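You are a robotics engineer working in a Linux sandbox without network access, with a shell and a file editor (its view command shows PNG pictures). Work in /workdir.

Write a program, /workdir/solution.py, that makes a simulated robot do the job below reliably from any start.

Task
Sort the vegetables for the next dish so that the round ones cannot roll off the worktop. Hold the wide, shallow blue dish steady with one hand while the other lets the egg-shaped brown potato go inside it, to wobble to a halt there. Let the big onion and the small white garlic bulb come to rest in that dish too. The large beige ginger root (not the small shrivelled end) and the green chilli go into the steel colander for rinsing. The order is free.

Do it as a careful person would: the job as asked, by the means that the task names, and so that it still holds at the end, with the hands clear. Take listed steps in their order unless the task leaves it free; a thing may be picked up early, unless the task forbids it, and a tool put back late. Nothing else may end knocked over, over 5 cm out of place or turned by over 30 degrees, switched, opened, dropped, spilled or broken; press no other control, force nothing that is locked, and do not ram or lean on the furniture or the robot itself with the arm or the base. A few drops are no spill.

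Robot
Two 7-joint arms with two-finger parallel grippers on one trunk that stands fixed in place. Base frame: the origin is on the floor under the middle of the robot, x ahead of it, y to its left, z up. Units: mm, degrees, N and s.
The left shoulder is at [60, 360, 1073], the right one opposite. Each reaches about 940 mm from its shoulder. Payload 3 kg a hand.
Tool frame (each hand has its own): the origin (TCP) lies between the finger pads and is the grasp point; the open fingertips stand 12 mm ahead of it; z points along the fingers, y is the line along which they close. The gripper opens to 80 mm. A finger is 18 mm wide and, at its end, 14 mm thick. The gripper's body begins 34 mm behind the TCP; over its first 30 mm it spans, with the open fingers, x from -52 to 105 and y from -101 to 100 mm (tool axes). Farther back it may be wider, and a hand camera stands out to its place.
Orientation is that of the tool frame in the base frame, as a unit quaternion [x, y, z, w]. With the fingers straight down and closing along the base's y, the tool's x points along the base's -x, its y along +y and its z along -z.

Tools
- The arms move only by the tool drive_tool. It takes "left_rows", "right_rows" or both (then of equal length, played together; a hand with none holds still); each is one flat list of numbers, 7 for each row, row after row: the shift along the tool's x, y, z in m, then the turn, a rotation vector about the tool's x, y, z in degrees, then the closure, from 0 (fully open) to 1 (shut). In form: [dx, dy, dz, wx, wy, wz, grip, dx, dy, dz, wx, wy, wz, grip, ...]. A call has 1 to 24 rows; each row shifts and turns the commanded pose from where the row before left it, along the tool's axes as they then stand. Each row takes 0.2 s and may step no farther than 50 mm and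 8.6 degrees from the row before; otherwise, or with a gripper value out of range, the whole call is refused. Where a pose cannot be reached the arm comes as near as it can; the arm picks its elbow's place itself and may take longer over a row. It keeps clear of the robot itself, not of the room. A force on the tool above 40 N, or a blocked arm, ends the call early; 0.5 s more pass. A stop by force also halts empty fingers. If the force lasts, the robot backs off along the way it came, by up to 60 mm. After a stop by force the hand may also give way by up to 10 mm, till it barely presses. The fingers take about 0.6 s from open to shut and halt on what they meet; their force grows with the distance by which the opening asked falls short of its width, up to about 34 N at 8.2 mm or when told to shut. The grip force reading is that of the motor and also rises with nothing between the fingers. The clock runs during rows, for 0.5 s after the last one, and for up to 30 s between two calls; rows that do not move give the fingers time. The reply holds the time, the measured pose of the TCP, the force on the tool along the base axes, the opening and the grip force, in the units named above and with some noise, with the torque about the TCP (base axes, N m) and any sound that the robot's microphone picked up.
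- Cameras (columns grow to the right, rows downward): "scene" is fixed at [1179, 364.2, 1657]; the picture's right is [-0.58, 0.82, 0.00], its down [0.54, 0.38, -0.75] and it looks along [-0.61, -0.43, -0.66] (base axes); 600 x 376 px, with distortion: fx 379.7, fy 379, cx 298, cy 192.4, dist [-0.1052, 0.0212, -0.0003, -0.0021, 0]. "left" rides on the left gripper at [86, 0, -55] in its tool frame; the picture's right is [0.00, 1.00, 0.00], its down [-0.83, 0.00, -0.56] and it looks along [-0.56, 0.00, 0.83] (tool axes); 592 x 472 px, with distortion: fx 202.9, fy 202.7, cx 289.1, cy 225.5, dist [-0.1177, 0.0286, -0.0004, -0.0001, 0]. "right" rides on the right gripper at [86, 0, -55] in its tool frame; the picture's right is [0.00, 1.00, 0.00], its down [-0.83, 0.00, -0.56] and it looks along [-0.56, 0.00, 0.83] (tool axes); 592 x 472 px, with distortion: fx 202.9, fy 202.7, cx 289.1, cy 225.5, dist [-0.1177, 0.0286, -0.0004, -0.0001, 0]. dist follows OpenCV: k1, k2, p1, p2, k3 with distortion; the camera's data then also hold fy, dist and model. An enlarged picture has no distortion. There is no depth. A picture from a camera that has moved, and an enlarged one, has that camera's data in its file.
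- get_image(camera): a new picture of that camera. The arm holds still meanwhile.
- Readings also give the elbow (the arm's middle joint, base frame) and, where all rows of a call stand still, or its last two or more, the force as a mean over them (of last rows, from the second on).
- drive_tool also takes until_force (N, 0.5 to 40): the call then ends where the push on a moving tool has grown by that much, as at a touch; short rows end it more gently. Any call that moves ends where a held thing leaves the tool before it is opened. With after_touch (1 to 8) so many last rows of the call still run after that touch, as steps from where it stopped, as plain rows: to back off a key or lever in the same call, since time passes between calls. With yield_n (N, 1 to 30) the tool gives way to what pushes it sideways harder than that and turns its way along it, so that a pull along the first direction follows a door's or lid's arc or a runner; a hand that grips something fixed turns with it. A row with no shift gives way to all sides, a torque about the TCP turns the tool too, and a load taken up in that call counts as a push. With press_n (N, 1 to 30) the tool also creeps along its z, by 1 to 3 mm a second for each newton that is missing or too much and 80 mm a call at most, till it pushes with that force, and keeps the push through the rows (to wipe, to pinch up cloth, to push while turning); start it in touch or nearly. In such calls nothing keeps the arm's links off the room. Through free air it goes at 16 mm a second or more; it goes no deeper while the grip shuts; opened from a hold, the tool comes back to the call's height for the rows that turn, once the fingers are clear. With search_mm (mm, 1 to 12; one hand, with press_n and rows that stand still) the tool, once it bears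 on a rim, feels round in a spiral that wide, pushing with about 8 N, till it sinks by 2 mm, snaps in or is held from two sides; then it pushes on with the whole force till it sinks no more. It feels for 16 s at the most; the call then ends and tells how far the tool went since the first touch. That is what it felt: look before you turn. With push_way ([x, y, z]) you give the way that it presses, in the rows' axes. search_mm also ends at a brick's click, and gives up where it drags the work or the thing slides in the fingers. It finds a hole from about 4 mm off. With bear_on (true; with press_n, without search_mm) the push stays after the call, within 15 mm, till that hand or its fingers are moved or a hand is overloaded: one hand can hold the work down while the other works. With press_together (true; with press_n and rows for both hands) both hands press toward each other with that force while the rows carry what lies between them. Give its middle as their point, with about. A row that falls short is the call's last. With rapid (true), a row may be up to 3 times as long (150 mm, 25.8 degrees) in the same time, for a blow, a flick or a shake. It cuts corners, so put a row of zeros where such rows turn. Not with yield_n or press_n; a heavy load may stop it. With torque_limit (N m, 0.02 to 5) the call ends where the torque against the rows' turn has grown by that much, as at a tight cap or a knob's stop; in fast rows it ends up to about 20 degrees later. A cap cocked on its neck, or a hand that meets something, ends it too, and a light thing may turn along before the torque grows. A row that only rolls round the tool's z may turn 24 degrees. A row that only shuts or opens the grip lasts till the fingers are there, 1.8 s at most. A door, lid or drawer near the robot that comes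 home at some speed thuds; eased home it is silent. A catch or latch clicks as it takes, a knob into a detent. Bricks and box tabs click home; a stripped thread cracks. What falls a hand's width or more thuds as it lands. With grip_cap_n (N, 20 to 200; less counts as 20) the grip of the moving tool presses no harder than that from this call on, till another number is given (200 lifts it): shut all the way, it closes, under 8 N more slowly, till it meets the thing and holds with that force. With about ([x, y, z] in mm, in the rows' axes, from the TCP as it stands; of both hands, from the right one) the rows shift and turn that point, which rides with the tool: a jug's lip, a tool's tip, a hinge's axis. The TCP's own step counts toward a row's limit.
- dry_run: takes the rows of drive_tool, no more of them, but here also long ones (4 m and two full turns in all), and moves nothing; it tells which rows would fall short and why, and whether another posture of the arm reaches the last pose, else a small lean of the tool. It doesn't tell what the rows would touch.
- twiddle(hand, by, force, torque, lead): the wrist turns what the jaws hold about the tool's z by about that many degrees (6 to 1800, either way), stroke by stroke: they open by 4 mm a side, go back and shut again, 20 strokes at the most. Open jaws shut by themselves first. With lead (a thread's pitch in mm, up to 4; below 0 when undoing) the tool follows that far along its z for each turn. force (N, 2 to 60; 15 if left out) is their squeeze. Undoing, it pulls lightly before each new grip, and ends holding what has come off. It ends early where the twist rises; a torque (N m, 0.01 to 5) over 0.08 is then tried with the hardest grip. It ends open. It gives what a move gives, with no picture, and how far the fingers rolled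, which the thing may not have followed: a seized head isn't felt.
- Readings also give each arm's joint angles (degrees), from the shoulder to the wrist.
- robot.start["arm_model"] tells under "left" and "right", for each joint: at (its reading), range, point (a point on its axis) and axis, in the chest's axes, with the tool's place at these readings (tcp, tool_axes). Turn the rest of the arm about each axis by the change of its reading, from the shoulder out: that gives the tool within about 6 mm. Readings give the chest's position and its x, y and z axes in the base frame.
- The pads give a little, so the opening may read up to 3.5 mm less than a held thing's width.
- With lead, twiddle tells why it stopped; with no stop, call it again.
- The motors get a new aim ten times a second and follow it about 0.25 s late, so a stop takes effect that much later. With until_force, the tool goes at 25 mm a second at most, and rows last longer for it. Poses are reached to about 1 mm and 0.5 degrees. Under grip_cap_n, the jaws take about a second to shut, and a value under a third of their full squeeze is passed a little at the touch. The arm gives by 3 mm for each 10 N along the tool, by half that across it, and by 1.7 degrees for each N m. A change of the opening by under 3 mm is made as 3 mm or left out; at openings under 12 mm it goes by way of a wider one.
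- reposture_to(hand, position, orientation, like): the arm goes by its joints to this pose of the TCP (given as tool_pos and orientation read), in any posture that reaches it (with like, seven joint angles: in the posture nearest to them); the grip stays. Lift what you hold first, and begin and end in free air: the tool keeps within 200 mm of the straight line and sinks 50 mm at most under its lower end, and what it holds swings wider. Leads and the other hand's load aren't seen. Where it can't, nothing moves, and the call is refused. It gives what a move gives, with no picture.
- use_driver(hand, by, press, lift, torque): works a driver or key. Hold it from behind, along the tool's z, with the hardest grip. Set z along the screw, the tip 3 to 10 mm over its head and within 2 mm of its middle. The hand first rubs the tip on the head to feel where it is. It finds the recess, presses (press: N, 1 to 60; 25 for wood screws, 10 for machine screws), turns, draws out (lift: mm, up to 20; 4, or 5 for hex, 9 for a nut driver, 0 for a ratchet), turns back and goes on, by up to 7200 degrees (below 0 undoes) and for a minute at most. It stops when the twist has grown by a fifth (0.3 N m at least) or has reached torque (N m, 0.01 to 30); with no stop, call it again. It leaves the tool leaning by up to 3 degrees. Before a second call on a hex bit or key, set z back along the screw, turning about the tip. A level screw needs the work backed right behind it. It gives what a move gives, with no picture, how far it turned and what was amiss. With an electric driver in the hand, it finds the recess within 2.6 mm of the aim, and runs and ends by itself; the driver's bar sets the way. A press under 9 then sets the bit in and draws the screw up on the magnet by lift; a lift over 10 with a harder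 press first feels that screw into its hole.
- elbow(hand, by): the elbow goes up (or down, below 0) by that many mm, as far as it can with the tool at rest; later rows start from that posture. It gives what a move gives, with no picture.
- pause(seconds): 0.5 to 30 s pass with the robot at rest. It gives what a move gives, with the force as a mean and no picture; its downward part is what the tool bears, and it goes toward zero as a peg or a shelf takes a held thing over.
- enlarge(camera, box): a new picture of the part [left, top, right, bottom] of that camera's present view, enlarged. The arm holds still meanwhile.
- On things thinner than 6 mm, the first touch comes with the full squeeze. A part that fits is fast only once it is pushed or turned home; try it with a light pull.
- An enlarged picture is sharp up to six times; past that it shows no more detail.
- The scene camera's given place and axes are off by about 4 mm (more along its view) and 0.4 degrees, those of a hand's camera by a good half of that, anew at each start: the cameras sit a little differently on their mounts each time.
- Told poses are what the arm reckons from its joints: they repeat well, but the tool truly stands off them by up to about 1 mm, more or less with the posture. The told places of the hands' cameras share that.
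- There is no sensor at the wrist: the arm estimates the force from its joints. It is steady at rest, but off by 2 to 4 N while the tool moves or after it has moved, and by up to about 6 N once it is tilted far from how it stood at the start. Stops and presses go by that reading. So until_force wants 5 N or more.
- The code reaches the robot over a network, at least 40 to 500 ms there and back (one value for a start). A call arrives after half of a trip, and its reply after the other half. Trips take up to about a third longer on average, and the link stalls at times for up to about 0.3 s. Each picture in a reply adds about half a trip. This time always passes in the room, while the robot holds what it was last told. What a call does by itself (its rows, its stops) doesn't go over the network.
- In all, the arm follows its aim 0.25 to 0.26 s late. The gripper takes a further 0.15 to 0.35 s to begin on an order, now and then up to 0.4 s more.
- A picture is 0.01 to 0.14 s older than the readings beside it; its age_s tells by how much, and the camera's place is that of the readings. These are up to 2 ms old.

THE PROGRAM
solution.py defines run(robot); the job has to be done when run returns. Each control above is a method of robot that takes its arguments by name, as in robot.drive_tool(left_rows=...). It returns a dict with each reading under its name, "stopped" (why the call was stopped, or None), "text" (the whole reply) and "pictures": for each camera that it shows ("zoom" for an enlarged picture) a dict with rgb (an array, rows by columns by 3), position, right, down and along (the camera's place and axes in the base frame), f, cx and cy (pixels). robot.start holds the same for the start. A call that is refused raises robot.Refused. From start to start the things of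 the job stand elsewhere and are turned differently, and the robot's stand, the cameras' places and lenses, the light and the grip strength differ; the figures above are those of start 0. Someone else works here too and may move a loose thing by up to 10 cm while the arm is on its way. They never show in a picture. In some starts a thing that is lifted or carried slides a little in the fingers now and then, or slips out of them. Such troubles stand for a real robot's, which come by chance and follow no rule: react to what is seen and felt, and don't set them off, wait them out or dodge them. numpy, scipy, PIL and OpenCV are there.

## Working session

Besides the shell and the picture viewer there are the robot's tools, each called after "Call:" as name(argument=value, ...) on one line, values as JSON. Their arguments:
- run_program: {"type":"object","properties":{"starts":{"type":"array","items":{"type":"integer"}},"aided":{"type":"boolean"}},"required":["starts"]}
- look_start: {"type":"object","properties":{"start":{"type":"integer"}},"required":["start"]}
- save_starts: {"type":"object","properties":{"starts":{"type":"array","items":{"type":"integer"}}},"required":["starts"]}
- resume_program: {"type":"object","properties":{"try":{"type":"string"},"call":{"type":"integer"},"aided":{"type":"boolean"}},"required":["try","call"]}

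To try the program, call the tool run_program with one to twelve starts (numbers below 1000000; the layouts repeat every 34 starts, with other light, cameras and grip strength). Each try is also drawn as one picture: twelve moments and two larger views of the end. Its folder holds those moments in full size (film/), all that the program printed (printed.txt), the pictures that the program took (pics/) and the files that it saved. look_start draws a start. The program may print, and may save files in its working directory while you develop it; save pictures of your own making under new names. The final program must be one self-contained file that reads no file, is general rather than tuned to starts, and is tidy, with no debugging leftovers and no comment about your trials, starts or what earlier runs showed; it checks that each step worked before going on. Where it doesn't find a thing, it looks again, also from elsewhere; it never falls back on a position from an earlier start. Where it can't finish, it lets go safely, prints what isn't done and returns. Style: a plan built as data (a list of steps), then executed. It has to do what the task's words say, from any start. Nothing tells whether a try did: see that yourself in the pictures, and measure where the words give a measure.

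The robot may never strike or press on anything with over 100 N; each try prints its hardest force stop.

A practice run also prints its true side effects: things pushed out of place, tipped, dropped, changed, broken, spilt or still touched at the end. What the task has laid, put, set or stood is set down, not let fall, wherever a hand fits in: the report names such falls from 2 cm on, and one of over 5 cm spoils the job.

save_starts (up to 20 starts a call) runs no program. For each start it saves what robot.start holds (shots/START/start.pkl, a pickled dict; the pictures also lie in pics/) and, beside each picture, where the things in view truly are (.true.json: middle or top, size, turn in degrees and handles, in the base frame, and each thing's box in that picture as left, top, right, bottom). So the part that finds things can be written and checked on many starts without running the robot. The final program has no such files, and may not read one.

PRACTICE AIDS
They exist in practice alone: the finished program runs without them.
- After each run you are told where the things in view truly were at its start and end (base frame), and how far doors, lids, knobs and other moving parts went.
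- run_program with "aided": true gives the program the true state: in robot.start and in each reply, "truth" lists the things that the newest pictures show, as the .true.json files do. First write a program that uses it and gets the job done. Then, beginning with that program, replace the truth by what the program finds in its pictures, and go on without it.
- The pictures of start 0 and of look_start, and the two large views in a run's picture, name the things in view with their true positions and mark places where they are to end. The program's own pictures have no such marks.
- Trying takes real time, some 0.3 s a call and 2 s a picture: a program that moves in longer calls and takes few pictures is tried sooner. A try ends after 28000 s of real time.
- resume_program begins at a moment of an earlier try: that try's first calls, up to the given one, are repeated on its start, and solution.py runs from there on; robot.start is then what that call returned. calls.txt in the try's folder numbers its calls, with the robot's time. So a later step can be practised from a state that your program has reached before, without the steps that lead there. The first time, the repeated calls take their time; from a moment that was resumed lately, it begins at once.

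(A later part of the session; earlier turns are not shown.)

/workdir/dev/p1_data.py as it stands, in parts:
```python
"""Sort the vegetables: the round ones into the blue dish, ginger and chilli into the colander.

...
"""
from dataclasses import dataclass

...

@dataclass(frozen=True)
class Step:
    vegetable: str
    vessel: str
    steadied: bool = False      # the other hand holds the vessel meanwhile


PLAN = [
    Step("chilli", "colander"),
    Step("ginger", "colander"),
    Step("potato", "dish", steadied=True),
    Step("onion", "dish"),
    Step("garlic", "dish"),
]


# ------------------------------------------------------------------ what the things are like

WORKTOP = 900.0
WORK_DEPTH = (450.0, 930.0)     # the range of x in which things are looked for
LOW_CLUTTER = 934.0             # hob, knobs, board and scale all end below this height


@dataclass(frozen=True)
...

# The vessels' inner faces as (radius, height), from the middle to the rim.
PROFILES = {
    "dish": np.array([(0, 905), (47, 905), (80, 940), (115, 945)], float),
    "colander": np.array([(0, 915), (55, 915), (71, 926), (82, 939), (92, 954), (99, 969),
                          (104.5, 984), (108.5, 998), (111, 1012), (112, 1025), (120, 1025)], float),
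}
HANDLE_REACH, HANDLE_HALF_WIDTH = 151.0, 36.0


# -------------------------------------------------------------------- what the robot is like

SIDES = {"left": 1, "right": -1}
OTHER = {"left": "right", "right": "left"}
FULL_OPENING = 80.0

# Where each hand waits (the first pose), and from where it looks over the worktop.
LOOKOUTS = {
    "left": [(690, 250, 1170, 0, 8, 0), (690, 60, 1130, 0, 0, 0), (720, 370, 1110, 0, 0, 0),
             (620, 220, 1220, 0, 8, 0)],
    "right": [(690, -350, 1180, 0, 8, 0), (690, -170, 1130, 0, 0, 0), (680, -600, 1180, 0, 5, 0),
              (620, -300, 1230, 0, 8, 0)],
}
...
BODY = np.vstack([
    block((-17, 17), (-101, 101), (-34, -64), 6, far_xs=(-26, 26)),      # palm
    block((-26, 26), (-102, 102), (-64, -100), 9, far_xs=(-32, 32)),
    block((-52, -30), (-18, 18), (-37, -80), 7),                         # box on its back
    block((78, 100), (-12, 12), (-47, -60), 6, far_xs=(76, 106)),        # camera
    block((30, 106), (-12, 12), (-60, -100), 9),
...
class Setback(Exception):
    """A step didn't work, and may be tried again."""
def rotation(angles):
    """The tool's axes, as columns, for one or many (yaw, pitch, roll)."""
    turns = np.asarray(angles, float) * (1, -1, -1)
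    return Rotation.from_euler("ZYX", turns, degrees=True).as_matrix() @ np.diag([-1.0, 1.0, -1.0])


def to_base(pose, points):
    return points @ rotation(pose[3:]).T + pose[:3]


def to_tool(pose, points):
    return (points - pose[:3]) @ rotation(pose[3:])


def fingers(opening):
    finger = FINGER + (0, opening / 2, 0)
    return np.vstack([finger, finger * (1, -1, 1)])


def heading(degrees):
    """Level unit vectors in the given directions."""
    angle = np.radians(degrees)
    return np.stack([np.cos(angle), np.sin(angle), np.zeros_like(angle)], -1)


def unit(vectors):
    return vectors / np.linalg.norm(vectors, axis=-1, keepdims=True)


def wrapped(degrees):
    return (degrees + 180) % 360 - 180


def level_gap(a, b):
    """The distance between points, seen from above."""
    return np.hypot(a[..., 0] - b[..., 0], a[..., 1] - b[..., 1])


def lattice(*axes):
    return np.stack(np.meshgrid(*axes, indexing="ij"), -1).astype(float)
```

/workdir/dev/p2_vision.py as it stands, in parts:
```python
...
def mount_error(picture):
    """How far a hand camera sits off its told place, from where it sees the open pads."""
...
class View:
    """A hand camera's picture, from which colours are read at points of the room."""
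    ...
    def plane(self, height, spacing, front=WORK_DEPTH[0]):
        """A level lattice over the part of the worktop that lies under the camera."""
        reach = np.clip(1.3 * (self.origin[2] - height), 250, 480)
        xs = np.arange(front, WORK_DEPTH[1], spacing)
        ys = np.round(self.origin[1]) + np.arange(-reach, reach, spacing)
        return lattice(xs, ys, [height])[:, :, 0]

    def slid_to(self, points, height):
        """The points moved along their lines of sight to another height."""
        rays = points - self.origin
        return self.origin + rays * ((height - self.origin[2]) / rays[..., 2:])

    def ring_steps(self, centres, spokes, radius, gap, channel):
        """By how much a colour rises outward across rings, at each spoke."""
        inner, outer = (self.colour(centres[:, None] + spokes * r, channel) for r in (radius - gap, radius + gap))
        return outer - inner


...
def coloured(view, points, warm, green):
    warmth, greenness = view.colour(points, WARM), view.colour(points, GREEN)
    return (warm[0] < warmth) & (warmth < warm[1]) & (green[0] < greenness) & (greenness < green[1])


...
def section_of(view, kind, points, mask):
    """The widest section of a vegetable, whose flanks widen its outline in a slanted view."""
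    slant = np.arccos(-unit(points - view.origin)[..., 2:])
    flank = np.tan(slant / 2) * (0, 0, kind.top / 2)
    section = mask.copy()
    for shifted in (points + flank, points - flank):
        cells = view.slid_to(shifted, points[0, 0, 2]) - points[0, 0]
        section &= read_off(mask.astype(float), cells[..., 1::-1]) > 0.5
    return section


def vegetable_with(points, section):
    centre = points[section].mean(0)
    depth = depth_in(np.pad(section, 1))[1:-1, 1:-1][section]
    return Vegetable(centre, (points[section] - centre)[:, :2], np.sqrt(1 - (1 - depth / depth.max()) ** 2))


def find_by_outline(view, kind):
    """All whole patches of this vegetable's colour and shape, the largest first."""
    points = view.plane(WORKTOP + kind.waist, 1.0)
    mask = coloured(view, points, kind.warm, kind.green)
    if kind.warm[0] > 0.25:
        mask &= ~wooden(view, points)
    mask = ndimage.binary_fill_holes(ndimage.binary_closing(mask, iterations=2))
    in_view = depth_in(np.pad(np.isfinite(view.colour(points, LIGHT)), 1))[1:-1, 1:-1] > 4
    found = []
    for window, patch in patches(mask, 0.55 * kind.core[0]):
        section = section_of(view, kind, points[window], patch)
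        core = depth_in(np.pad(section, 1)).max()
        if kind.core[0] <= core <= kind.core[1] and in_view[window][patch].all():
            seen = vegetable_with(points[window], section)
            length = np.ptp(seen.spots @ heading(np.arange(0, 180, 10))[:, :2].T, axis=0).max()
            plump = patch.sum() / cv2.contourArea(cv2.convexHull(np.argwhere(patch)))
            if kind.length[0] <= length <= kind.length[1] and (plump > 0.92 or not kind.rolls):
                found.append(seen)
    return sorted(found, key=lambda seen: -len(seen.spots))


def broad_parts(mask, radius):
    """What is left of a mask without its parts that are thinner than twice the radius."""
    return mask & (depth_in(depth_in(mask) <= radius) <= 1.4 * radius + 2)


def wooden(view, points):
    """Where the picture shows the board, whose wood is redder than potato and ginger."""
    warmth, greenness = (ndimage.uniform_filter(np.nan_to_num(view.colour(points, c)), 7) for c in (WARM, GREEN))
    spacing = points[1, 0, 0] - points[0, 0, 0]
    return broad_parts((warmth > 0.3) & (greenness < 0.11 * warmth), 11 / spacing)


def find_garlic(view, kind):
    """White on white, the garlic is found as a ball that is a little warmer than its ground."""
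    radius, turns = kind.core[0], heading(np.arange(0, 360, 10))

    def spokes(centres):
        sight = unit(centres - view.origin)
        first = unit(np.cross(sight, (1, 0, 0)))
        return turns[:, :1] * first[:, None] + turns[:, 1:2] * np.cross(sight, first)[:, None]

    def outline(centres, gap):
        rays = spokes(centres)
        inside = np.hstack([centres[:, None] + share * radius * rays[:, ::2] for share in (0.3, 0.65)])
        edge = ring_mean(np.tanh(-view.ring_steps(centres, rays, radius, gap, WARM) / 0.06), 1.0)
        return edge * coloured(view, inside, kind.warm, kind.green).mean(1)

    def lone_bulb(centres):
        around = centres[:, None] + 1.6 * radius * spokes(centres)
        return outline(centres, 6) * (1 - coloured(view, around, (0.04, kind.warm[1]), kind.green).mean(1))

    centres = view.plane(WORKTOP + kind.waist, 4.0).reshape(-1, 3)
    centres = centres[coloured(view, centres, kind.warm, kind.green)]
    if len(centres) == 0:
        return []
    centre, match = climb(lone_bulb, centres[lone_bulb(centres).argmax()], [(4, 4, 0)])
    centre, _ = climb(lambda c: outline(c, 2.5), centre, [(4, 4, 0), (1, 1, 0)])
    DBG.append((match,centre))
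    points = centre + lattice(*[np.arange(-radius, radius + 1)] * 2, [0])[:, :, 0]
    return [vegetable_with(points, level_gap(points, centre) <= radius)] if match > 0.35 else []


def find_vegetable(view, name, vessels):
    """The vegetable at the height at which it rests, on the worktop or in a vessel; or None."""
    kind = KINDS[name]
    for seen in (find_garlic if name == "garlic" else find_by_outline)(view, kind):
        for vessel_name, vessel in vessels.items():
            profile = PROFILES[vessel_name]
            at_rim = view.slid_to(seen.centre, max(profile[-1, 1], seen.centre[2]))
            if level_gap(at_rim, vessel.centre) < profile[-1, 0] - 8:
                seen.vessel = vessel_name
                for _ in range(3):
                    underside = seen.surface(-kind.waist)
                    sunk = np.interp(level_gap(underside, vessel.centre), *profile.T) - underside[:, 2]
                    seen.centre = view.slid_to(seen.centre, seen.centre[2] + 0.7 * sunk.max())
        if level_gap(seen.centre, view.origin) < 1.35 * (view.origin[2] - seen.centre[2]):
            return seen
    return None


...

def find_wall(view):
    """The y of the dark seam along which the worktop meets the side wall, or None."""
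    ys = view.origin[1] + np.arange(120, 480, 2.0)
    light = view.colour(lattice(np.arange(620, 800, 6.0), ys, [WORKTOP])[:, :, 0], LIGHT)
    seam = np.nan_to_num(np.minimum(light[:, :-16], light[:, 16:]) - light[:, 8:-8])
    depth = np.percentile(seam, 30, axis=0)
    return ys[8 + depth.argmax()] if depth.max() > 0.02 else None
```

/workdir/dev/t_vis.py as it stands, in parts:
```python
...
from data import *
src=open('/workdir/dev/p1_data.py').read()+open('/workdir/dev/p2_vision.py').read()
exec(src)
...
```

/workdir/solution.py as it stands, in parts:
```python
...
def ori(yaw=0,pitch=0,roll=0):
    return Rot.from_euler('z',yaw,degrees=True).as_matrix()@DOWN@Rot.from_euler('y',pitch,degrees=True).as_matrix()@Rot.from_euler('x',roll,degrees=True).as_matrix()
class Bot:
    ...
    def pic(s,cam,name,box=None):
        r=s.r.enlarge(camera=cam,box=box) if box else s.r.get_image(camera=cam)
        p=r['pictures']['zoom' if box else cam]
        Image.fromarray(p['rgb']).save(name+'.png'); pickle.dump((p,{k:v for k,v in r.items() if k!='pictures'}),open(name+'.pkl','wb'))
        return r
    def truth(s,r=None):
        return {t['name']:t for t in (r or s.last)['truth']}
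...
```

```bash
cd /workdir && python3 - <<'EOF'
s=open('dev/p1_data.py').read()
a=s.index('@dataclass(frozen=True)\nclass Kind'); b=s.index("# The vessels' inner faces")
s=s[:a]+'''@dataclass(frozen=True)
class Kind:
    """A vegetable. Its colours are log ratios, taken against the worktop's."""
    shape: str                  # "ball", "egg" or "flat"
    warm: tuple                 # range of red over blue
    green: tuple                # range of green over red and blue
    core: tuple                 # range of the radius of the largest circle in its outline
    length: tuple               # range of its outline's length
    waist: float                # height of its widest section
    top: float                  # height of its highest point
    grip: float                 # height of the TCP that takes it
    squeeze: float


KINDS = {
    "potato": Kind("egg", (0.33, 1.0), (0.04, 0.2), (23, 42), (62, 112), 26, 53, 29, 30),
    "onion": Kind("ball", (0.11, 0.36), (0.025, 0.12), (27, 46), (62, 100), 32, 78, 38, 30),
    "garlic": Kind("ball", (0.03, 0.16), (-0.03, 0.028), (27, 27), (54, 54), 15, 51, 21, 25),
    "ginger": Kind("flat", (0.30, 1.0), (0.04, 0.2), (10, 23), (68, 112), 13, 28, 20, 30),
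    "chilli": Kind("flat", (-0.15, 0.45), (0.17, 1.5), (5, 14), (75, 140), 10, 22, 17, 20),
}

'''+s[b:]
s=s.replace('''HANDLE_REACH, HANDLE_HALF_WIDTH = 151.0, 36.0
''','''HANDLE_REACH, HANDLE_HALF_WIDTH = 151.0, 36.0
SPREAD = {"dish": 64, "colander": 0}        # how far from the middle a vegetable may be let go

# How the dish is pinched by its rim, the hand leaning outward to leave room for the other.
RIM_RADIUS, RIM_HEIGHT, RIM_LEAN, RIM_OPENING, RIM_SQUEEZE = 96.0, 943.0, 25.0, 66.0, 20.0
RIM_WIDTHS = (10.0, 40.0)
''')
s=s.replace('''FULL_OPENING = 80.0
''','''FULL_OPENING = 80.0
SHOULDER = np.array([60.0, 360.0, 1073.0])
UPPER_ARM, FOREARM, WRIST_OFFSET, HAND_LENGTH = 326.6, 392.8, 88.0, 207.0
''')
s=s.replace("LOW_CLUTTER = 934.0             # hob, knobs, board and scale all end below this height","LOW_CLUTTER = 932.0             # hob, knobs, board and scale all end below this height")
s=s.replace("from dataclasses import dataclass","from dataclasses import dataclass, field")
open('dev/p1_data.py','w').write(s)

s=open('dev/p2_vision.py').read()
s=s.replace("(0, 0, kind.top / 2)","(0, 0, kind.waist)").replace("(plump > 0.92 or not kind.rolls)",'(plump > 0.92 or kind.shape == "flat")')
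s=s.replace("    DBG.append((match,centre))\n","").replace("if match > 0.35 else []","if match > 0.4 else []")
a=s.index('def find_vegetable'); b=s.index('def find_wall')
s=s[:a]+'''def find_vegetables(view, name, vessels):
    """All that look like this vegetable, at the height at which they rest."""
    kind = KINDS[name]
    found = (find_garlic if name == "garlic" else find_by_outline)(view, kind)
    for seen in found:
        for vessel_name, vessel in vessels.items():
            profile = PROFILES[vessel_name]
            at_rim = view.slid_to(seen.centre, max(profile[-1, 1], seen.centre[2]))
            if level_gap(at_rim, vessel.centre) < profile[-1, 0] - 8:
                seen.vessel = vessel_name
                for _ in range(3):
                    underside = seen.surface(-kind.waist)
                    sunk = np.interp(level_gap(underside, vessel.centre), *profile.T) - underside[:, 2]
                    seen.centre = view.slid_to(seen.centre, seen.centre[2] + 0.7 * sunk.max())
    return [seen for seen in found if view.slant(seen.centre) < 1.35]


def find_board(view):
    """The x of the board's front edge, behind which the worktop is cluttered; or None."""
    points = view.plane(WORKTOP + 22, 2.0)
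    wood = points[wooden(view, points) & wooden(view, points - (0, 0, 22))]
    return np.percentile(wood[:, 0], 1) if len(wood) > 1000 else None


def find_chayotes(view):
    """Points on top of the big green fruit that aren't part of the job."""
    points = view.plane(WORKTOP + 55, 2.0)
    low, high = (coloured(view, points + (0, 0, rise), (0.35, 1.0), (0.22, 1.0)) for rise in (-12, 12))
    return points[broad_parts(low & high, 7) & (view.slant(points) < 1)] + (0, 0, 31)


'''+s[b:]
s=s.replace('''    def ring_steps(self''','''    def slant(self, points):
        return level_gap(points, self.origin) / (self.origin[2] - points[..., 2])

    def ring_steps(self''')
open('dev/p2_vision.py','w').write(s)
EOF
cat > dev/p3_plan.py <<'EOF'


# ---------------------------------------------------------------------------- choosing poses

@dataclass
class Scene:
    """What has been seen so far."""
    vessels: dict = field(default_factory=dict)
    vegetables: dict = field(default_factory=dict)
    chayotes: list = field(default_factory=list)
    board: float = None
    wall: float = None


@dataclass
class Choice:
    pose: np.ndarray
    opening: float
    cost: float = 0.0
    width: float = None         # of what the fingers are to close on


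def disc(radius):
    return cv2.getStructuringElement(cv2.MORPH_ELLIPSE, (2 * radius + 1,) * 2)


def vessel_surface(name, vessel):
    """Points on a vessel's inner face and on its handles, all round if these weren't seen."""
    points = lattice(*[np.arange(-HANDLE_REACH, HANDLE_REACH + 1)] * 2, [0]).reshape(-1, 3)
    radii = np.linalg.norm(points, axis=1)
    solid = radii <= PROFILES[name][-1, 0]
    if name == "colander":
        aside = 0 if vessel.handles is None else abs(points @ heading(vessel.handles + 90))
        solid |= (radii <= HANDLE_REACH) & (aside <= HANDLE_HALF_WIDTH)
    return np.column_stack([points[:, :2] + vessel.centre[:2].round(), np.interp(radii, *PROFILES[name].T)])[solid]


class Relief:
    """A height map of what stands on the worktop, also grown by a range of safety margins."""
    CORNER, SIZE = np.array([300, -950]), (850, 1750)
    MARGINS = (0, 2, 4, 7, 11, 16)

    def __init__(self, scene, other_hand=None, without=None):
        heights = np.zeros(self.SIZE, np.float32)
        for name, vessel in scene.vessels.items():
            if name != without:
                self.draw(heights, vessel_surface(name, vessel), 0)
        for name, seen in scene.vegetables.items():
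            if name != without:
                self.draw(heights, seen.surface(KINDS[name].top - KINDS[name].waist), 1)
        if scene.chayotes:
            self.draw(heights, np.vstack(scene.chayotes), 2)
        if other_hand is not None:
            self.draw(heights, other_hand, 12)
        if scene.board is not None:
            back = heights[int(scene.board) - self.CORNER[0]:]
            np.maximum(back, LOW_CLUTTER, out=back)
        if scene.wall is not None:
            heights[:, int(scene.wall) - self.CORNER[1] - 10:] = 1500
        self.grown = {0: heights}
        for last, margin in zip(self.MARGINS, self.MARGINS[1:]):
            self.grown[margin] = cv2.dilate(self.grown[last], disc(margin - last)) + (margin - last) / 2

    def cells(self, points):
        cells = np.clip(np.rint(points[..., :2] - self.CORNER).astype(int), 0, np.subtract(self.SIZE, 1))
        return cells[..., 0], cells[..., 1]

    def draw(self, heights, points, growth):
        layer = np.zeros_like(heights)
        np.maximum.at(layer, self.cells(points), points[:, 2])
        np.maximum(heights, cv2.dilate(layer, disc(growth)), out=heights)

    def overlap(self, points, margin):
        """How far a set of points has to rise to keep this margin; negative if it may sink."""
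        return (self.grown[margin][self.cells(points)] - points[..., 2]).max(-1)

    def crowding(self, points):
        """A cost that grows as the points come closer to things."""
        cells = self.cells(points)
        depths = np.array([(self.grown[margin][cells] - points[:, 2]).max() for margin in self.MARGINS])
        return np.clip(depths / 3, 0, 1) @ (40, 20, 10, 6, 4, 2)


def strain(side, poses):
    """A cost that grows toward the limits of the arm's reach and of its wrist, infinite past them."""
    along = rotation(poses[:, 3:])[..., 2]
    flange = poses[:, :3] - HAND_LENGTH * along - SHOULDER * (1, SIDES[side], 1)
    outward = unit(flange * (1, 1, 0))
    lean = (along * outward).sum(1)
    wrist = flange - WRIST_OFFSET * unit(outward - lean[:, None] * along)
    span = np.linalg.norm(wrist, axis=1)
    fold = np.arccos(np.clip((span ** 2 + FOREARM ** 2 - UPPER_ARM ** 2) / (2 * span * FOREARM), -1, 1))
    bend = 78 + np.degrees(np.arcsin(wrist[:, 2] / span) - fold - np.arcsin(lean))
    twist = SIDES[side] * (poses[:, 3] - np.degrees(np.arctan2(outward[:, 1], outward[:, 0])))
    excess = np.stack([(span - 665) / 40, (390 - span) / 50, (30 - bend) / 20, (abs(twist + 45) - 115) / 35])
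    return np.where((excess < 1).all(0), 12 * (np.maximum(excess, 0) ** 2).sum(0), np.inf)


def effort(hand, poses):
    """What it costs a hand to go to these poses and to stand there."""
    return strain(hand.side, poses) + 0.02 * abs(poses[:, 3:] - hand.pose[3:]).sum(1)


def cheapest(costs, surcharge):
    """The index and sum where cost plus surcharge, which is slow to work out, is least."""
    best, least = None, np.inf
    for index in np.argsort(costs):
        if costs[index] >= least:
            break
        total = costs[index] + surcharge(index)
        if total < least:
            best, least = index, total
    if best is None:
        raise Setback("no pose is free and within reach")
    return best, least


def pinches(seen, kind, yaw):
    """Ways to close across a vegetable at this yaw: (middle, width, opening, cost)."""
    if kind.shape == "ball":
        width = 2 * np.sqrt(len(seen.spots) / np.pi) + 2
        yield seen.centre, width, min(width + 22, FULL_OPENING), 0.0
        return
    forward, sideways = heading(yaw), heading(yaw + 90)
    along, across = seen.spots @ forward[:2], seen.spots @ sideways[:2]
    for shift in range(-12, 13, 4):
        slices = [across[abs(along - shift - part) <= 3] for part in (-6, 0, 6)]
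        if min(map(len, slices)) == 0:
            continue
        lows, highs = np.array([(cut.min(), cut.max()) for cut in slices]).T
        middle, width = (highs.max() + lows.min()) / 2, highs.max() - lows.min() + 1
        room = 2 * abs(across[abs(along - shift) <= 14] - middle).max()
        low_slope, high_slope = (lows[2] - lows[0]) / 12, (highs[2] - highs[0]) / 12
        cost = 10 * abs(high_slope - low_slope) + 12 * abs(high_slope + low_slope)
        cost += 0.4 * np.hypot(shift, middle) + 0.1 * width + max(room - 68, 0)
        if room < FULL_OPENING - 3:
            yield seen.centre + shift * forward + middle * sideways, width, min(room + 20, FULL_OPENING), cost


def choose_grasp(scene, relief, hand, name):
    kind, seen = KINDS[name], scene.vegetables[name]
    tilts = lattice(np.arange(-30, 31, 10), (-12, 0, 12)).reshape(-1, 2)
    options = np.array([(*middle, yaw, *tilt, width, opening, cost)
                        for yaw in SIDES[hand.side] * np.arange(-170.0, 101.0, 5.0)
                        for middle, width, opening, cost in pinches(seen, kind, yaw)
                        for tilt in tilts]).reshape(-1, 9)
    if len(options) == 0:
        raise Setback(f"the {name} doesn't fit between the fingers")
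    poses, (widths, openings, costs) = options[:, :6], options[:, 6:].T
    axes = rotation(poses[:, 3:])
    # The palm must stay over the vegetable's top, and the fingertips over what it lies on.
    back = np.maximum(kind.grip - kind.waist, (kind.top - kind.waist) * -axes[:, 2, 2] - 32)
    poses[:, :3] -= back[:, None] * axes[..., 2]
    tips = 9 * abs(axes[:, 2, 0]) + (openings / 2 + 14) * abs(axes[:, 2, 1]) - 12 * axes[:, 2, 2]
    raised = np.maximum(WORKTOP + 4 + tips - poses[:, 2], 0)
    poses[:, 2] += raised
    pitch, roll = poses[:, 4], poses[:, 5]
    costs += effort(hand, poses) + 1.5 * (back + raised) + 0.4 * abs(roll)
    costs += 0.08 * abs(pitch - 10) if kind.shape == "ball" else 0.25 * abs(pitch)

    def surcharge(index):
        points = to_base(poses[index], hand_points(openings[index]))
        if relief.overlap(points, 0) > 4 or points[-len(BODY):, 2].min() < LOW_CLUTTER:
            return np.inf
        return relief.crowding(points)

    best, cost = cheapest(costs, surcharge)
    return Choice(poses[best], openings[best], cost, widths[best])


def choose_release(scene, relief, hand, vessel_name):
    """The pose in a vessel at which the vegetable in the hand has the least way left to go."""
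    spread = SPREAD[vessel_name]
    spots = lattice(*[np.arange(-spread, spread + 1, 8)] * 2, [0]).reshape(-1, 3)
    spots = spots[np.linalg.norm(spots, axis=1) <= spread] + scene.vessels[vessel_name].centre * (1, 1, 0)
    opening = min(hand.width + 18, FULL_OPENING)
    points, load = hand_points(opening), hand.load.points
    poses, costs = [], []
    for angles in lattice(SIDES[hand.side] * np.arange(-165, 91, 15), (-30, -15, 0, 15, 30), (-12, 0, 12)).reshape(-1, 3):
        axes = rotation(angles)
        middle = axes @ load.mean(0)
        rests = relief.overlap(spots[:, None] + load @ axes.T - middle, 0) + 2
        poses.append(np.column_stack([spots + np.outer(rests, (0, 0, 1)) - middle, np.tile(angles, (len(spots), 1))]))
        costs.append(rests + 0.05 * abs(angles[1:] - hand.load.taken_at[4:]).sum() + 0.1 * abs(angles[2]))
    poses = np.vstack(poses)

    def surcharge(index):
        placed = to_base(poses[index], points)
        rise = max(relief.overlap(placed, 2), 0)
        return 1.5 * rise + 0.25 * relief.crowding(placed + (0, 0, rise))

    best, _ = cheapest(np.hstack(costs) + effort(hand, poses), surcharge)
    pose = poses[best]
    pose[2] += max(relief.overlap(to_base(pose, points), 2), 0)
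    return Choice(pose, opening)


def choose_rim_hold(scene, relief, hand):
    """Where to pinch the dish: on the hand's own side, as near as may be straight across."""
    side, swings = SIDES[hand.side], np.arange(-25.0, 81.0, 5.0)
    places = scene.vessels["dish"].centre + RIM_RADIUS * heading(side * (90 + swings))
    poses = np.array([(x, y, RIM_HEIGHT, side * swing, 0, side * RIM_LEAN) for (x, y, _), swing in zip(places, swings)])
    points = hand_points(RIM_OPENING)

    def surcharge(index):
        placed = to_base(poses[index], points)
        return np.inf if relief.overlap(placed, 2) > 0 else relief.crowding(placed)

    best, _ = cheapest(effort(hand, poses) + 0.08 * abs(swings - 10), surcharge)
    return Choice(poses[best], RIM_OPENING)


def route(relief, hand, goal):
    """Poses from over the hand's place to over the goal, as low as what stands between allows."""
    change = goal - hand.pose
    length = max(np.linalg.norm(change[:2]), 2 * abs(change[3:]).max())
    poses = np.linspace(hand.pose, goal, int(length / 8) + 2)
    if length > 6:
        points = hand.points()
        poses[:, 2] += [max(relief.overlap(to_base(pose, points), 16) + 8, 0) for pose in poses]
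        along = np.linspace(0, length, len(poses))
        poses[:, 2] = (poses[:, 2] - abs(along - along[:, None])).max(1)
    return poses
EOF
cat > dev/p4_job.py <<'EOF'


# ------------------------------------------------------------------------------------ moving

TOUCH = 7.0                     # the force that ends a move toward something


@dataclass
class Load:
    """A vegetable in a hand."""
    name: str
    points: np.ndarray          # its surface, in the tool frame
    taken_at: np.ndarray
    width: float


class Hand:
    def __init__(self, robot, side, readings):
        self.robot, self.side, self.readings = robot, side, readings
        self.opening = FULL_OPENING     # as asked for
        self.yaw = 0.0                  # as asked for: it tells which way round the wrist is turned
        self.load = None
        self.holds_dish = False
        self.camera_error = mount_error(robot.start["pictures"][side])

    @property
    def pose(self):
        axes = Rotation.from_quat(self.readings[f"{self.side}_orientation"]).as_matrix() * (-1, 1, -1)
        yaw, pitch, roll = Rotation.from_matrix(axes).as_euler("ZYX", degrees=True)
        return np.array([*self.readings[f"{self.side}_tool_pos"], self.yaw + wrapped(yaw - self.yaw), -pitch, -roll])

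    @property
    def width(self):
        return self.readings[f"{self.side}_width"]

    def points(self):
        """The hand and what it carries, in the tool frame."""
        return np.vstack([hand_points(self.width), *([self.load.points] if self.load else [])])

    def is_at(self, pose, distance, angle):
        gap = abs(pose - self.pose)
        return np.linalg.norm(gap[:3]) < distance and gap[3:].max() < angle

    def view(self):
        picture = self.robot.get_image(camera=self.side)["pictures"][self.side]
        parts = [*np.split(fingers(self.width), 2), BODY[(BODY[:, 0] < 30) & (BODY[:, 2] > -65)]]
        if self.load:
            parts.append(self.load.points + 5 * unit(self.load.points - self.load.points.mean(0)))
        return View(picture, self.camera_error, [to_base(self.pose, part) for part in parts])

    def drive(self, steps, **options):
        """Plays rows of shift and turn at the present opening; tells why it stopped early, if it did."""
        rows = [[*map(float, step), float(1 - self.opening / FULL_OPENING)] for step in steps]
        reply = self.robot.drive_tool(**{f"{self.side}_rows": sum(rows, [])}, **options)
        self.readings.update(reply)
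        return reply["stopped"]

    def set_jaws(self, opening, **options):
        self.opening = opening
        self.drive(np.zeros((1, 6)), **options)

    def shut(self, force):
        self.set_jaws(0.0, grip_cap_n=force)
        self.drive(np.zeros((3, 6)))

    def follow(self, poses, stride, **options):
        """Goes through the poses, easing in and out, by at most stride mm a row."""
        poses = np.vstack([self.pose, poses])
        changes = np.diff(poses, axis=0)
        lengths = np.maximum(np.linalg.norm(changes[:, :3], axis=1) / stride,
                             abs(changes[:, 3:]).sum(1) / min(stride / 4, 8))
        marks = np.append(0, np.cumsum(lengths + 1e-6))
        count = int(marks[-1]) + 3
        speeds = np.minimum(np.minimum(np.arange(count), np.arange(count)[::-1]) + 1, 3)
        stops = np.append(0, np.cumsum(speeds)) / speeds.sum() * marks[-1]
        poses = np.column_stack([np.interp(stops, marks, column) for column in poses.T])
        axes = Rotation.from_matrix(rotation(poses[:, 3:]))
        steps = np.hstack([axes[:-1].inv().apply(np.diff(poses[:, :3], axis=0)) / 1000,
                           (axes[:-1].inv() * axes[1:]).as_rotvec(degrees=True)])
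        for first in range(0, count, 24):
            stopped = self.drive(steps[first:first + 24], **options)
            self.yaw = poses[min(first + 12, count), 3]
            self.check_load()
            if stopped:
                return stopped
        return None

    def move(self, poses, stride):
        """A move through free air, which has to arrive."""
        stopped = self.follow(poses, stride)
        if stopped or not self.is_at(np.atleast_2d(poses)[-1], 6, 4):
            raise Setback(f"the {self.side} hand fell short: {stopped}")

    def rise_to(self, height):
        if height > self.pose[2] + 1:
            self.move(at_height(self.pose, height), 12 if self.load else 25)

    def feel_down_to(self, pose):
        """Goes to the pose, or till it touches something; tells by how much it stays over it."""
        self.follow(pose, 12, until_force=TOUCH)
        return self.pose[2] - pose[2]

    def check_load(self):
        if self.load and self.width < 0.5 * self.load.width:
            name, self.load = self.load.name, None
            raise Setback(f"the {name} slipped out of the {self.side} hand")


def at_height(pose, height):
    return np.array([*pose[:2], height, *pose[3:]])


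# ----------------------------------------------------------------------------------- the job

ATTEMPTS = 5
LOOK_HEIGHT = 1065.0            # of the TCP, with the fingers clear over the colander


class Job:
    def __init__(self, robot):
        self.robot = robot
        readings = dict(robot.start)
        self.hands = {side: Hand(robot, side, readings) for side in SIDES}
        self.scene = Scene()

    def other(self, hand):
        return self.hands[OTHER[hand.side]]

    def relief(self, hand, without=None):
        other = self.other(hand)
        holder = to_base(other.pose, other.points()) if other.holds_dish else None
        return Relief(self.scene, holder, without)

    # Looking

    def look(self, hand):
        """Brings the scene up to date from a new picture; gives the names of what it showed."""
        scene, view, shown = self.scene, hand.view(), set()
        for name, find in (("dish", find_dish), ("colander", find_colander)):
            vessel, known = find(view), scene.vessels.get(name)
            if vessel and (known is None or view.slant(vessel.centre) < 1.5):
                shown.add(name)
                scene.vessels[name] = vessel
                if known:
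                    vessel.handles = known.handles if vessel.handles is None else vessel.handles
                    for seen in scene.vegetables.values():
                        if seen.vessel == name:
                            seen.centre = seen.centre + vessel.centre - known.centre
        for name in KINDS:
            if not any(holder.load and holder.load.name == name for holder in self.hands.values()):
                seen = self.recognise(name, find_vegetables(view, name, scene.vessels))
                if seen:
                    shown.add(name)
                    scene.vegetables[name] = seen
        scene.chayotes.append(find_chayotes(view))
        if scene.board is None:
            scene.board = find_board(view)
        if scene.wall is None and hand.side == "left":
            scene.wall = find_wall(view)
        return shown

    def recognise(self, name, sightings):
        """The first sighting that is near where the vegetable was, and isn't another vegetable."""
        known = self.scene.vegetables.get(name)
        others = [seen for other, seen in self.scene.vegetables.items() if other != name]
        for seen in sightings:
            taken = seen.vessel is None and any(level_gap(seen.centre, other.centre) < 20 for other in others)
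            if not taken and (known is None or level_gap(seen.centre, known.centre) < 140):
                return seen
        return None

    def search(self, name):
        """Looks from one lookout after the other, till one shows the thing."""
        self.scene.vegetables.pop(name, None)
        for lookouts in zip(*LOOKOUTS.values()):
            for hand, lookout in zip(self.hands.values(), lookouts):
                if not hand.holds_dish:
                    self.make_way(hand)
                    self.travel(hand, np.array(lookout, float))
                    if name in self.look(hand):
                        return
        raise Setback(f"the {name} is nowhere to be seen")

    # Getting about

    def travel(self, hand, goal):
        """Goes up, across and down to a pose in free air."""
        if hand.is_at(goal, 1.0, 1.0):
            return
        poses = route(self.relief(hand), hand, goal)
        hand.rise_to(poses[0, 2])
        hand.move(poses, 22 if hand.load else 40)
        if poses[-1, 2] > goal[2] + 1 and hand.feel_down_to(goal) > 5:
            raise Setback(f"something is in the way of the {hand.side} hand")

    def park(self, hand):
        self.travel(hand, np.array(LOOKOUTS[hand.side][0], float))

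    def make_way(self, hand):
        if not self.other(hand).holds_dish:
            self.park(self.other(hand))

    def home_in(self, hand, name, choose, heights):
        """Comes down over a pose in stages, choosing it anew from each look, since things may move."""
        choice, stage = choose(), 0
        for _ in range(len(heights) + 6):
            self.travel(hand, at_height(choice.pose, max(heights[stage](choice.pose), choice.pose[2] + 30)))
            if name not in self.look(hand):
                if stage > 0:
                    hand.rise_to(hand.pose[2] + 70)
                if stage == 0 or name not in self.look(hand):
                    self.search(name)
                    self.make_way(hand)
                choice, stage = choose(), 0
                continue
            choice = choose()
            if hand.is_at(at_height(choice.pose, hand.pose[2]), 20, 21):
                stage += 1
                if stage == len(heights):
                    self.travel(hand, at_height(choice.pose, hand.pose[2]))
                    return choice
            elif not hand.is_at(at_height(choice.pose, hand.pose[2]), 40, 181):
                stage = 0
        raise Setback(f"the {name} doesn't stay where it is")

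    # Handling

    def hand_for(self, step):
        """The hand that takes the vegetable best, of those that reach its vessel."""
        costs = {}
        for hand in self.hands.values():
            leaning = lattice([0], (-30, 0, 30), (-25, 0, 25)).reshape(-1, 3)
            over_vessel = np.hstack([np.tile(self.scene.vessels[step.vessel].centre, (len(leaning), 1)), leaning])
            if np.isfinite(strain(hand.side, over_vessel)).any():
                with suppress(Setback):
                    relief = self.relief(hand, step.vegetable)
                    grasp = choose_grasp(self.scene, relief, hand, step.vegetable)
                    costs[hand] = grasp.cost - 0.1 * SIDES[hand.side] * grasp.pose[1]
        if not costs:
            raise Setback(f"no hand can take the {step.vegetable} to the {step.vessel}")
        return min(costs, key=costs.get)

    def steady_dish(self, hand):
        self.make_way(hand)
        hold = self.home_in(hand, "dish", lambda: choose_rim_hold(self.scene, self.relief(hand, "dish"), hand),
                            [lambda pose: LOOK_HEIGHT + 20, lambda pose: pose[2] + 70])
        hand.set_jaws(hold.opening)
        if hand.feel_down_to(hold.pose) > 4:
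            raise Setback("the fingers didn't get round the dish's rim")
        hand.shut(RIM_SQUEEZE)
        hand.holds_dish = True
        self.check_hold(hand)

    def check_hold(self, hand):
        if not RIM_WIDTHS[0] < hand.width < RIM_WIDTHS[1]:
            self.let_go(hand)
            raise Setback("the dish isn't held")

    def pick(self, hand, name):
        kind = KINDS[name]
        grasp = self.home_in(hand, name, lambda: choose_grasp(self.scene, self.relief(hand, name), hand, name),
                             [lambda pose: LOOK_HEIGHT, lambda pose: pose[2] + 65])
        if grasp.opening < hand.opening - 3:
            hand.set_jaws(grasp.opening)
        if hand.feel_down_to(grasp.pose) > 5:
            raise Setback(f"the hand met something on its way down to the {name}")
        hand.shut(kind.squeeze)
        if not max(grasp.width - 14, 6) < hand.width < grasp.width + 10:
            raise Setback(f"the fingers didn't close on the {name} as they should")
        seen = self.scene.vegetables.pop(name)
        surface = np.vstack([seen.surface(-kind.waist)[::13], seen.surface(kind.waist)[::13]])
        hand.load = Load(name, to_tool(grasp.pose, surface) + (0, 0, grasp.pose[2] - hand.pose[2]), hand.pose, hand.width)
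        hand.rise_to(hand.pose[2] + 20)

    def put(self, hand, step):
        rim = PROFILES[step.vessel][-1, 1]
        for _ in range(3):
            release = self.home_in(hand, step.vessel,
                                   lambda: choose_release(self.scene, self.relief(hand), hand, step.vessel),
                                   [lambda pose: rim + 55])
            height = hand.pose[2]
            if hand.feel_down_to(release.pose) < 18:
                break
            hand.rise_to(height)
        else:
            raise Setback(f"the way into the {step.vessel} is blocked")
        if step.steadied:
            self.check_hold(self.other(hand))
        self.set_free(hand, step.vessel)

    def set_free(self, hand, vessel_name=None):
        """Opens the fingers a little round what they carry, and draws them up."""
        load, hand.load = hand.load, None
        points = to_base(hand.pose, load.points)
        centre = points.mean(0)
        self.scene.vegetables[load.name] = vegetable_at(centre, points, vessel_name)
        hand.set_jaws(min(hand.width + 18, FULL_OPENING))
        hand.drive(np.zeros((4, 6)))
        hand.move(at_height(hand.pose, hand.pose[2] + 30), 6)
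        hand.rise_to(LOOK_HEIGHT)
        hand.set_jaws(FULL_OPENING)

    def see_at_rest(self, hand, step):
        """Watches the vegetable till it lies still, and checks that it does so in its vessel."""
        name, vessel = step.vegetable, self.scene.vessels[step.vessel]
        if not self.other(hand).holds_dish:
            self.travel(hand, np.array([*vessel.centre[:2] + (35, 0), vessel.centre[2] + 130, 0, 10, 0]))
        last = None
        for _ in range(12):
            if name not in self.look(hand):
                self.search(name)
                break
            centre = self.scene.vegetables[name].centre
            if last is not None and level_gap(centre, last) < 1.0:
                break
            last = centre
            self.robot.pause(seconds=1.0)
        if self.scene.vegetables[name].vessel != step.vessel:
            raise Setback(f"the {name} didn't stay in the {step.vessel}")

    def let_go(self, hand):
        """Leaves the hand empty, open and clear over the worktop."""
        if hand.load:
            place = hand.load.taken_at
            self.travel(hand, at_height(place, place[2] + 30))
            hand.feel_down_to(place)
            self.set_free(hand)
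        if hand.opening == 0:
            hand.set_jaws(RIM_OPENING if hand.holds_dish else min(hand.width + 18, FULL_OPENING))
        hand.holds_dish = False
        hand.rise_to(LOOK_HEIGHT)
        if hand.opening < FULL_OPENING:
            hand.set_jaws(FULL_OPENING)

    # The plan

    def perform(self, step):
        for name in (step.vessel, step.vegetable):
            if name not in self.scene.vessels and name not in self.scene.vegetables:
                self.search(name)
        if self.is_done(step):
            return
        hand = self.hand_for(step)
        if step.steadied:
            self.steady_dish(self.other(hand))
        self.make_way(hand)
        self.pick(hand, step.vegetable)
        self.put(hand, step)
        self.see_at_rest(hand, step)
        if step.steadied:
            self.let_go(self.other(hand))

    def is_done(self, step):
        seen = self.scene.vegetables.get(step.vegetable)
        return seen is not None and seen.vessel == step.vessel

    def attempt(self, action, *arguments):
        """Tries an action; after a setback, both hands let go. Tells whether it went through."""
        try:
            action(*arguments)
            return True
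        except (Setback, self.robot.Refused) as setback:
            print(f"Setback: {setback}")
        for hand in sorted(self.hands.values(), key=lambda hand: hand.holds_dish):
            with suppress(Setback, self.robot.Refused):
                self.let_go(hand)
        return False

    def survey(self):
        for hand in self.hands.values():
            self.park(hand)
        for hand in self.hands.values():
            self.look(hand)

    def execute(self, plan):
        """Works through the plan; gives the steps that aren't done at the end."""
        self.attempt(self.survey)
        for _ in range(2):
            for step in plan:
                for _ in range(ATTEMPTS):
                    if self.attempt(self.perform, step):
                        break
            self.attempt(self.survey)
            undone = [step for step in plan if not self.is_done(step)]
            if not undone:
                break
        return undone


def run(robot):
    undone = Job(robot).execute(PLAN)
    for step in undone:
        print(f"Not done: the {step.vegetable} isn't in the {step.vessel}.")
    if not undone:
        print("All the vegetables are sorted.")
EOF
python3 - <<'EOF'
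s=open('/workdir/dev/p1_data.py').read()
s=s.replace("from dataclasses import dataclass, field","from contextlib import suppress\nfrom dataclasses import dataclass, field")
s=s.replace('''def heading(degrees)''','''def hand_points(opening):
    return np.vstack([fingers(opening), BODY])


def heading(degrees)''')
open('/workdir/dev/p1_data.py','w').write(s)
s=open('/workdir/dev/p2_vision.py').read()
s=s.replace('''def find_by_outline''','''def vegetable_at(centre, surface, vessel_name):
    """The vegetable that has these points on its surface."""
    points = centre + lattice(*[np.arange(-80, 81)] * 2, [0])[:, :, 0]
    section = np.zeros(points.shape[:2], np.uint8)
    cv2.fillConvexPoly(section, cv2.convexHull((surface - points[0, 0])[:, 1::-1].round().astype(np.int32)), 1)
    seen = vegetable_with(points, section > 0)
    seen.vessel = vessel_name
    return seen


def find_by_outline''')
open('/workdir/dev/p2_vision.py','w').write(s)
EOF
cat > dev/hooks.py <<'EOF'


# ---- development hooks
import pickle as _pk, time as _time
np.set_printoptions(precision=1, suppress=True, linewidth=220)
_TN={'potato':'potato','onion':'onion','garlic':'garlic bulb','ginger':'ginger root','chilli':'chilli','dish':'serving dish','colander':'colander'}
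class _Spy:
    def __init__(s,r): s.r=r; s.start=r.start; s.Refused=r.Refused; s.truth={}; s.n=0; s.calls=0; s.elbow=-1e9
    def drive_tool(s,**k):
        r=s.r.drive_tool(**k); s.calls+=1; h='left' if 'left_rows' in k else 'right'
        s.elbow=max(s.elbow,r['left_elbow'][1])
        o={a:b for a,b in k.items() if 'rows' not in a}
        print(f"  #{s.calls} t{r['t']} {h[0]} n{len(k[h+'_rows'])//7} {o or ''} -> {_JOB[0].hands[h].pose_of(r)} w{r[h+'_width']} g{r[h+'_grip_force']} F{r[h+'_ft_force']} j{[round(v) for v in r[h+'_joint angles']]} el{round(r[h+'_elbow'][1])}", ('STOP '+r['stopped'][:150]) if r['stopped'] else '', *[l for l in r['text'].split('\n') if 'sound' in l.lower() or 'heard' in l.lower()])
        return r
    def get_image(s,**k):
        r=s.r.get_image(**k); s.calls+=1; s.truth={t['name']:t for t in r.get('truth',[])}; return r
    def __getattr__(s,n):
        def f(**k): s.calls+=1; return getattr(s.r,n)(**k)
        return f
def _pose_of(self,r):
    old=self.readings; self.readings=r; p=self.pose; self.readings=old; return p
Hand.pose_of=_pose_of
_JOB=[]
_init=Job.__init__
def _jinit(self,robot): _JOB.append(self); _init(self,robot)
Job.__init__=_jinit
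_vinit=View.__init__
def _view(self,picture,error,parts):
    spy=_JOB[0].robot; spy.n+=1
    _pk.dump((picture,error,parts,spy.truth,_JOB[0].scene.vessels),open(f'v{spy.n:02d}.pkl','wb')); _vinit(self,picture,error,parts)
View.__init__=_view
_look=Job.look
def _jlook(self,hand):
    shown=_look(self,hand); out=[]
    for n in sorted(shown):
        t=self.scene.vessels.get(n) or self.scene.vegetables.get(n); tr=self.robot.truth.get(_TN[n])
        out.append(f"{n}{'@'+t.vessel[:3] if getattr(t,'vessel',None) else ''}"+(f"~{(t.centre-tr['centre'])[:2]}" if tr else f"{t.centre[:2].round()}"))
    print(f'LOOK v{self.robot.n:02d} {hand.side}',*out); return shown
Job.look=_jlook
def _wrap(n):
    f=globals()[n]
    def g(*a):
        t=_time.time(); c=f(*a); print(f'{n} {a[2].side} {a[3:]} {c.pose} open {c.opening:.0f} cost {c.cost:.1f} w {c.width} ({_time.time()-t:.1f}s)'); return c
    globals()[n]=g
for _n in ('choose_grasp','choose_release','choose_rim_hold'): _wrap(_n)
_perform=Job.perform
def _jperform(self,step): print('==',step); _perform(self,step)
Job.perform=_jperform
_run=run
def run(robot):
    spy=_Spy(robot); _run(spy); s=_JOB[0].scene; print('wall',s.wall,'board',s.board,'max elbow',spy.elbow,'calls',spy.calls,'pics',spy.n)
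EOF
cat > dev/build.sh <<'EOF'
#!/bin/sh
cd /workdir
{ cat dev/p1_data.py; echo; cat dev/p2_vision.py dev/p3_plan.py dev/p4_job.py; [ "$1" = dbg ] && cat dev/hooks.py; } > solution.py
python3 -c "import ast;ast.parse(open('solution.py').read())" && wc -l solution.py
EOF
chmod +x dev/build.sh; dev/build.sh dbg; python3 - <<'EOF'
import sys; sys.path.insert(0,'/workdir'); sys.path.insert(0,'/workdir/dev'); sys.dont_write_bytecode=True
import solution as S, lib0, numpy as np
print(abs(S.rotation((40,20,-25))-lib0.ori(40,20,-25)).max(), len(S.BODY), len(S.FINGER))
EOF
```

```text
1161 solution.py
0.6840402866513373 2816 292
```

```bash
cd /workdir && sed -i 's/np.asarray(angles, float) \* (1, -1, -1)/np.asarray(angles, float) * (1, 1, -1)/' dev/p1_data.py && sed -i 's/self.yaw + wrapped(yaw - self.yaw), -pitch, -roll/self.yaw + wrapped(yaw - self.yaw), pitch, -roll/' dev/p4_job.py && dev/build.sh dbg && wc -l dev/p?_*.py && python3 - <<'EOF'
import sys; sys.path.insert(0,'/workdir'); sys.path.insert(0,'/workdir/dev'); sys.dont_write_bytecode=True
import solution as S, lib0, numpy as np
print(abs(S.rotation((40,20,-25))-lib0.ori(40,20,-25)).max())
EOF
```

```text
1161 solution.py
  169 dev/p1_data.py
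  322 dev/p2_vision.py
  223 dev/p3_plan.py
  395 dev/p4_job.py
 1109 total
2.220446049250313e-16
```

Call:
run_program(starts=[0], aided=true)

```text
start 0: the program crashed; ended at 6 s after 4 calls; force stops 0; side effects: none; picture: runs/009_start0/film.png
truly, at the start (base frame, mm): potato middle [732.0, 308.0, 926.0], turned -3.0 degrees; serving dish middle [640.0, -50.0, 922.0], turned -90.0 degrees; onion middle [568.0, 232.0, 939.0], turned -20.0 degrees; garlic bulb middle [633.0, 110.0, 926.0], turned -78.0 degrees; ginger root middle [710.0, -256.0, 914.0], turned 15.0 degrees; colander middle [630.0, -480.0, 962.0], turned -90.0 degrees; chilli middle [560.0, -240.0, 911.0], turned -90.0 degrees
truly, at the end (base frame, mm): potato middle [732.0, 308.0, 926.0], turned -3.0 degrees; serving dish middle [640.0, -50.0, 922.0], turned -90.0 degrees; onion middle [568.0, 232.0, 939.0], turned -20.0 degrees; garlic bulb middle [633.0, 110.0, 926.0], turned -78.0 degrees; ginger root middle [710.0, -256.0, 914.0], turned 15.0 degrees; colander middle [630.0, -480.0, 962.0], turned -90.0 degrees; chilli middle [560.0, -240.0, 911.0], turned -90.0 degrees; middle burner knob middle [827.0, -350.0, 917.0], turned to 0.0 degrees (shut 0.0, open 170.0); whole chayote middle [890.0, 170.0, 952.0], turned -150.0 degrees; left burner knob middle [827.0, -230.0, 917.0], turned to 0.0 degrees (shut 0.0, open 170.0); whole chayote middle [950.0, 290.0, 955.0], turned -65.0 degrees; kitchen scale tare button middle [845.0, 443.0, 919.0], slid to -0.0 (shut 0.0, open 2.0); wooden board middle [930.0, 215.0, 911.0], turned -88.0 degrees; red silicone spatula middle [943.0, -449.0, 912.0], turned -82.0 degrees; kitchen scale middle [930.0, 500.0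, 909.0], turned -89.0 degrees; turner middle [940.0, -15.0, 910.0], turned 0.0 degrees
truly, parts that move: middle burner knob turns from 0 (shut) to 170 (open) degrees: 0 at the start, 0 to 0 on the way, 0 at the end; left burner knob turns from 0 (shut) to 170 (open) degrees: 0 at the start, 0 to 0 on the way, 0 at the end; kitchen scale tare button slides from 0 (shut) to 2 (open) mm: -0 at the start, -0 to -0 on the way, -0 at the end
  #1 t2.3 l n8  -> [ 689.8  251.  1169.9   -0.1    7.9    0.1] w80.0 g0.0 F[0.2, 0.7, 3.1] j[9, 21, 0, 74, 1, 93, 9] el329 
  #2 t5.1 r n10  -> [ 689.7 -349.5 1179.4    0.1    8.3   -0. ] w80.0 g0.0 F[-0.6, 0.5, 0.1] j[3, 20, -3, 75, 1, 94, 0] el-354 
LOOK v01 left dish~[-0.8 -4.6] garlic~[ 0.5 -0.8] onion~[1.2 0. ] potato~[ 1.1 -1.8]
Traceback (most recent call last):
  File "solution.py", line 1161, in run
    spy=_Spy(robot); _run(spy); s=_JOB[0].scene; print('wall',s.wall,'board',s.board,'max elbow',spy.elbow,'calls',spy.calls,'pics',spy.n)
                     ~~~~^^^^^
  File "solution.py", line 1106, in run
    undone = Job(robot).execute(PLAN)
  File "solution.py", line 1092, in execute
    self.attempt(self.survey)
    ~~~~~~~~~~~~^^^^^^^^^^^^^
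  File "solution.py", line 1075, in attempt
    action(*arguments)
    ~~~~~~^^^^^^^^^^^^
  File "solution.py", line 1088, in survey
    self.look(hand)
    ~~~~~~~~~^^^^^^
  File "solution.py", line 1144, in _jlook
    shown=_look(self,hand); out=[]
  File "solution.py", line 853, in look
    scene, view, shown = self.scene, hand.view(), set()
                                     ~~~~~~~~~^^
  File "solution.py", line 764, in view
    return View(picture, self.camera_error, [to_base(self.pose, part) for part in parts])
  File "solution.py", line 1140, in _view
    _pk.dump((picture,error,parts,spy.truth,_JOB[0].scene.vessels),open(f'v{spy.n:02d}.pkl','wb')); _vinit(self,picture,error,parts)
    ~~~~~~~~^^^^^^^^^^^^^^^^^^^^^^^^^^^^^^^^^^^^^^^^^^^^^^^^^^^^^^^^^^^^^^^^^^^^^^^^^^^^^^^^^^^^^^
_pickle.PicklingError: Can't pickle <class '<run_path>.Vessel'>: import of module '<run_path>' failed
```

```bash
cd /workdir && python3 - <<'EOF'
s=open('dev/hooks.py').read()
s=s.replace("_JOB[0].scene.vessels),open","{k:(v.centre,v.handles) for k,v in _JOB[0].scene.vessels.items()}),open")
s=s.replace("class _Spy:","""import builtins as _b
def print(*a):
    with open('log.txt','a') as f: _b.print(*a,file=f)
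    if str(a[0]).startswith(('Setback','Not done','All the','wall')): _b.print(*a)
class _Spy:""")
open('dev/hooks.py','w').write(s)
EOF
dev/build.sh dbg
```

```text
1165 solution.py
```

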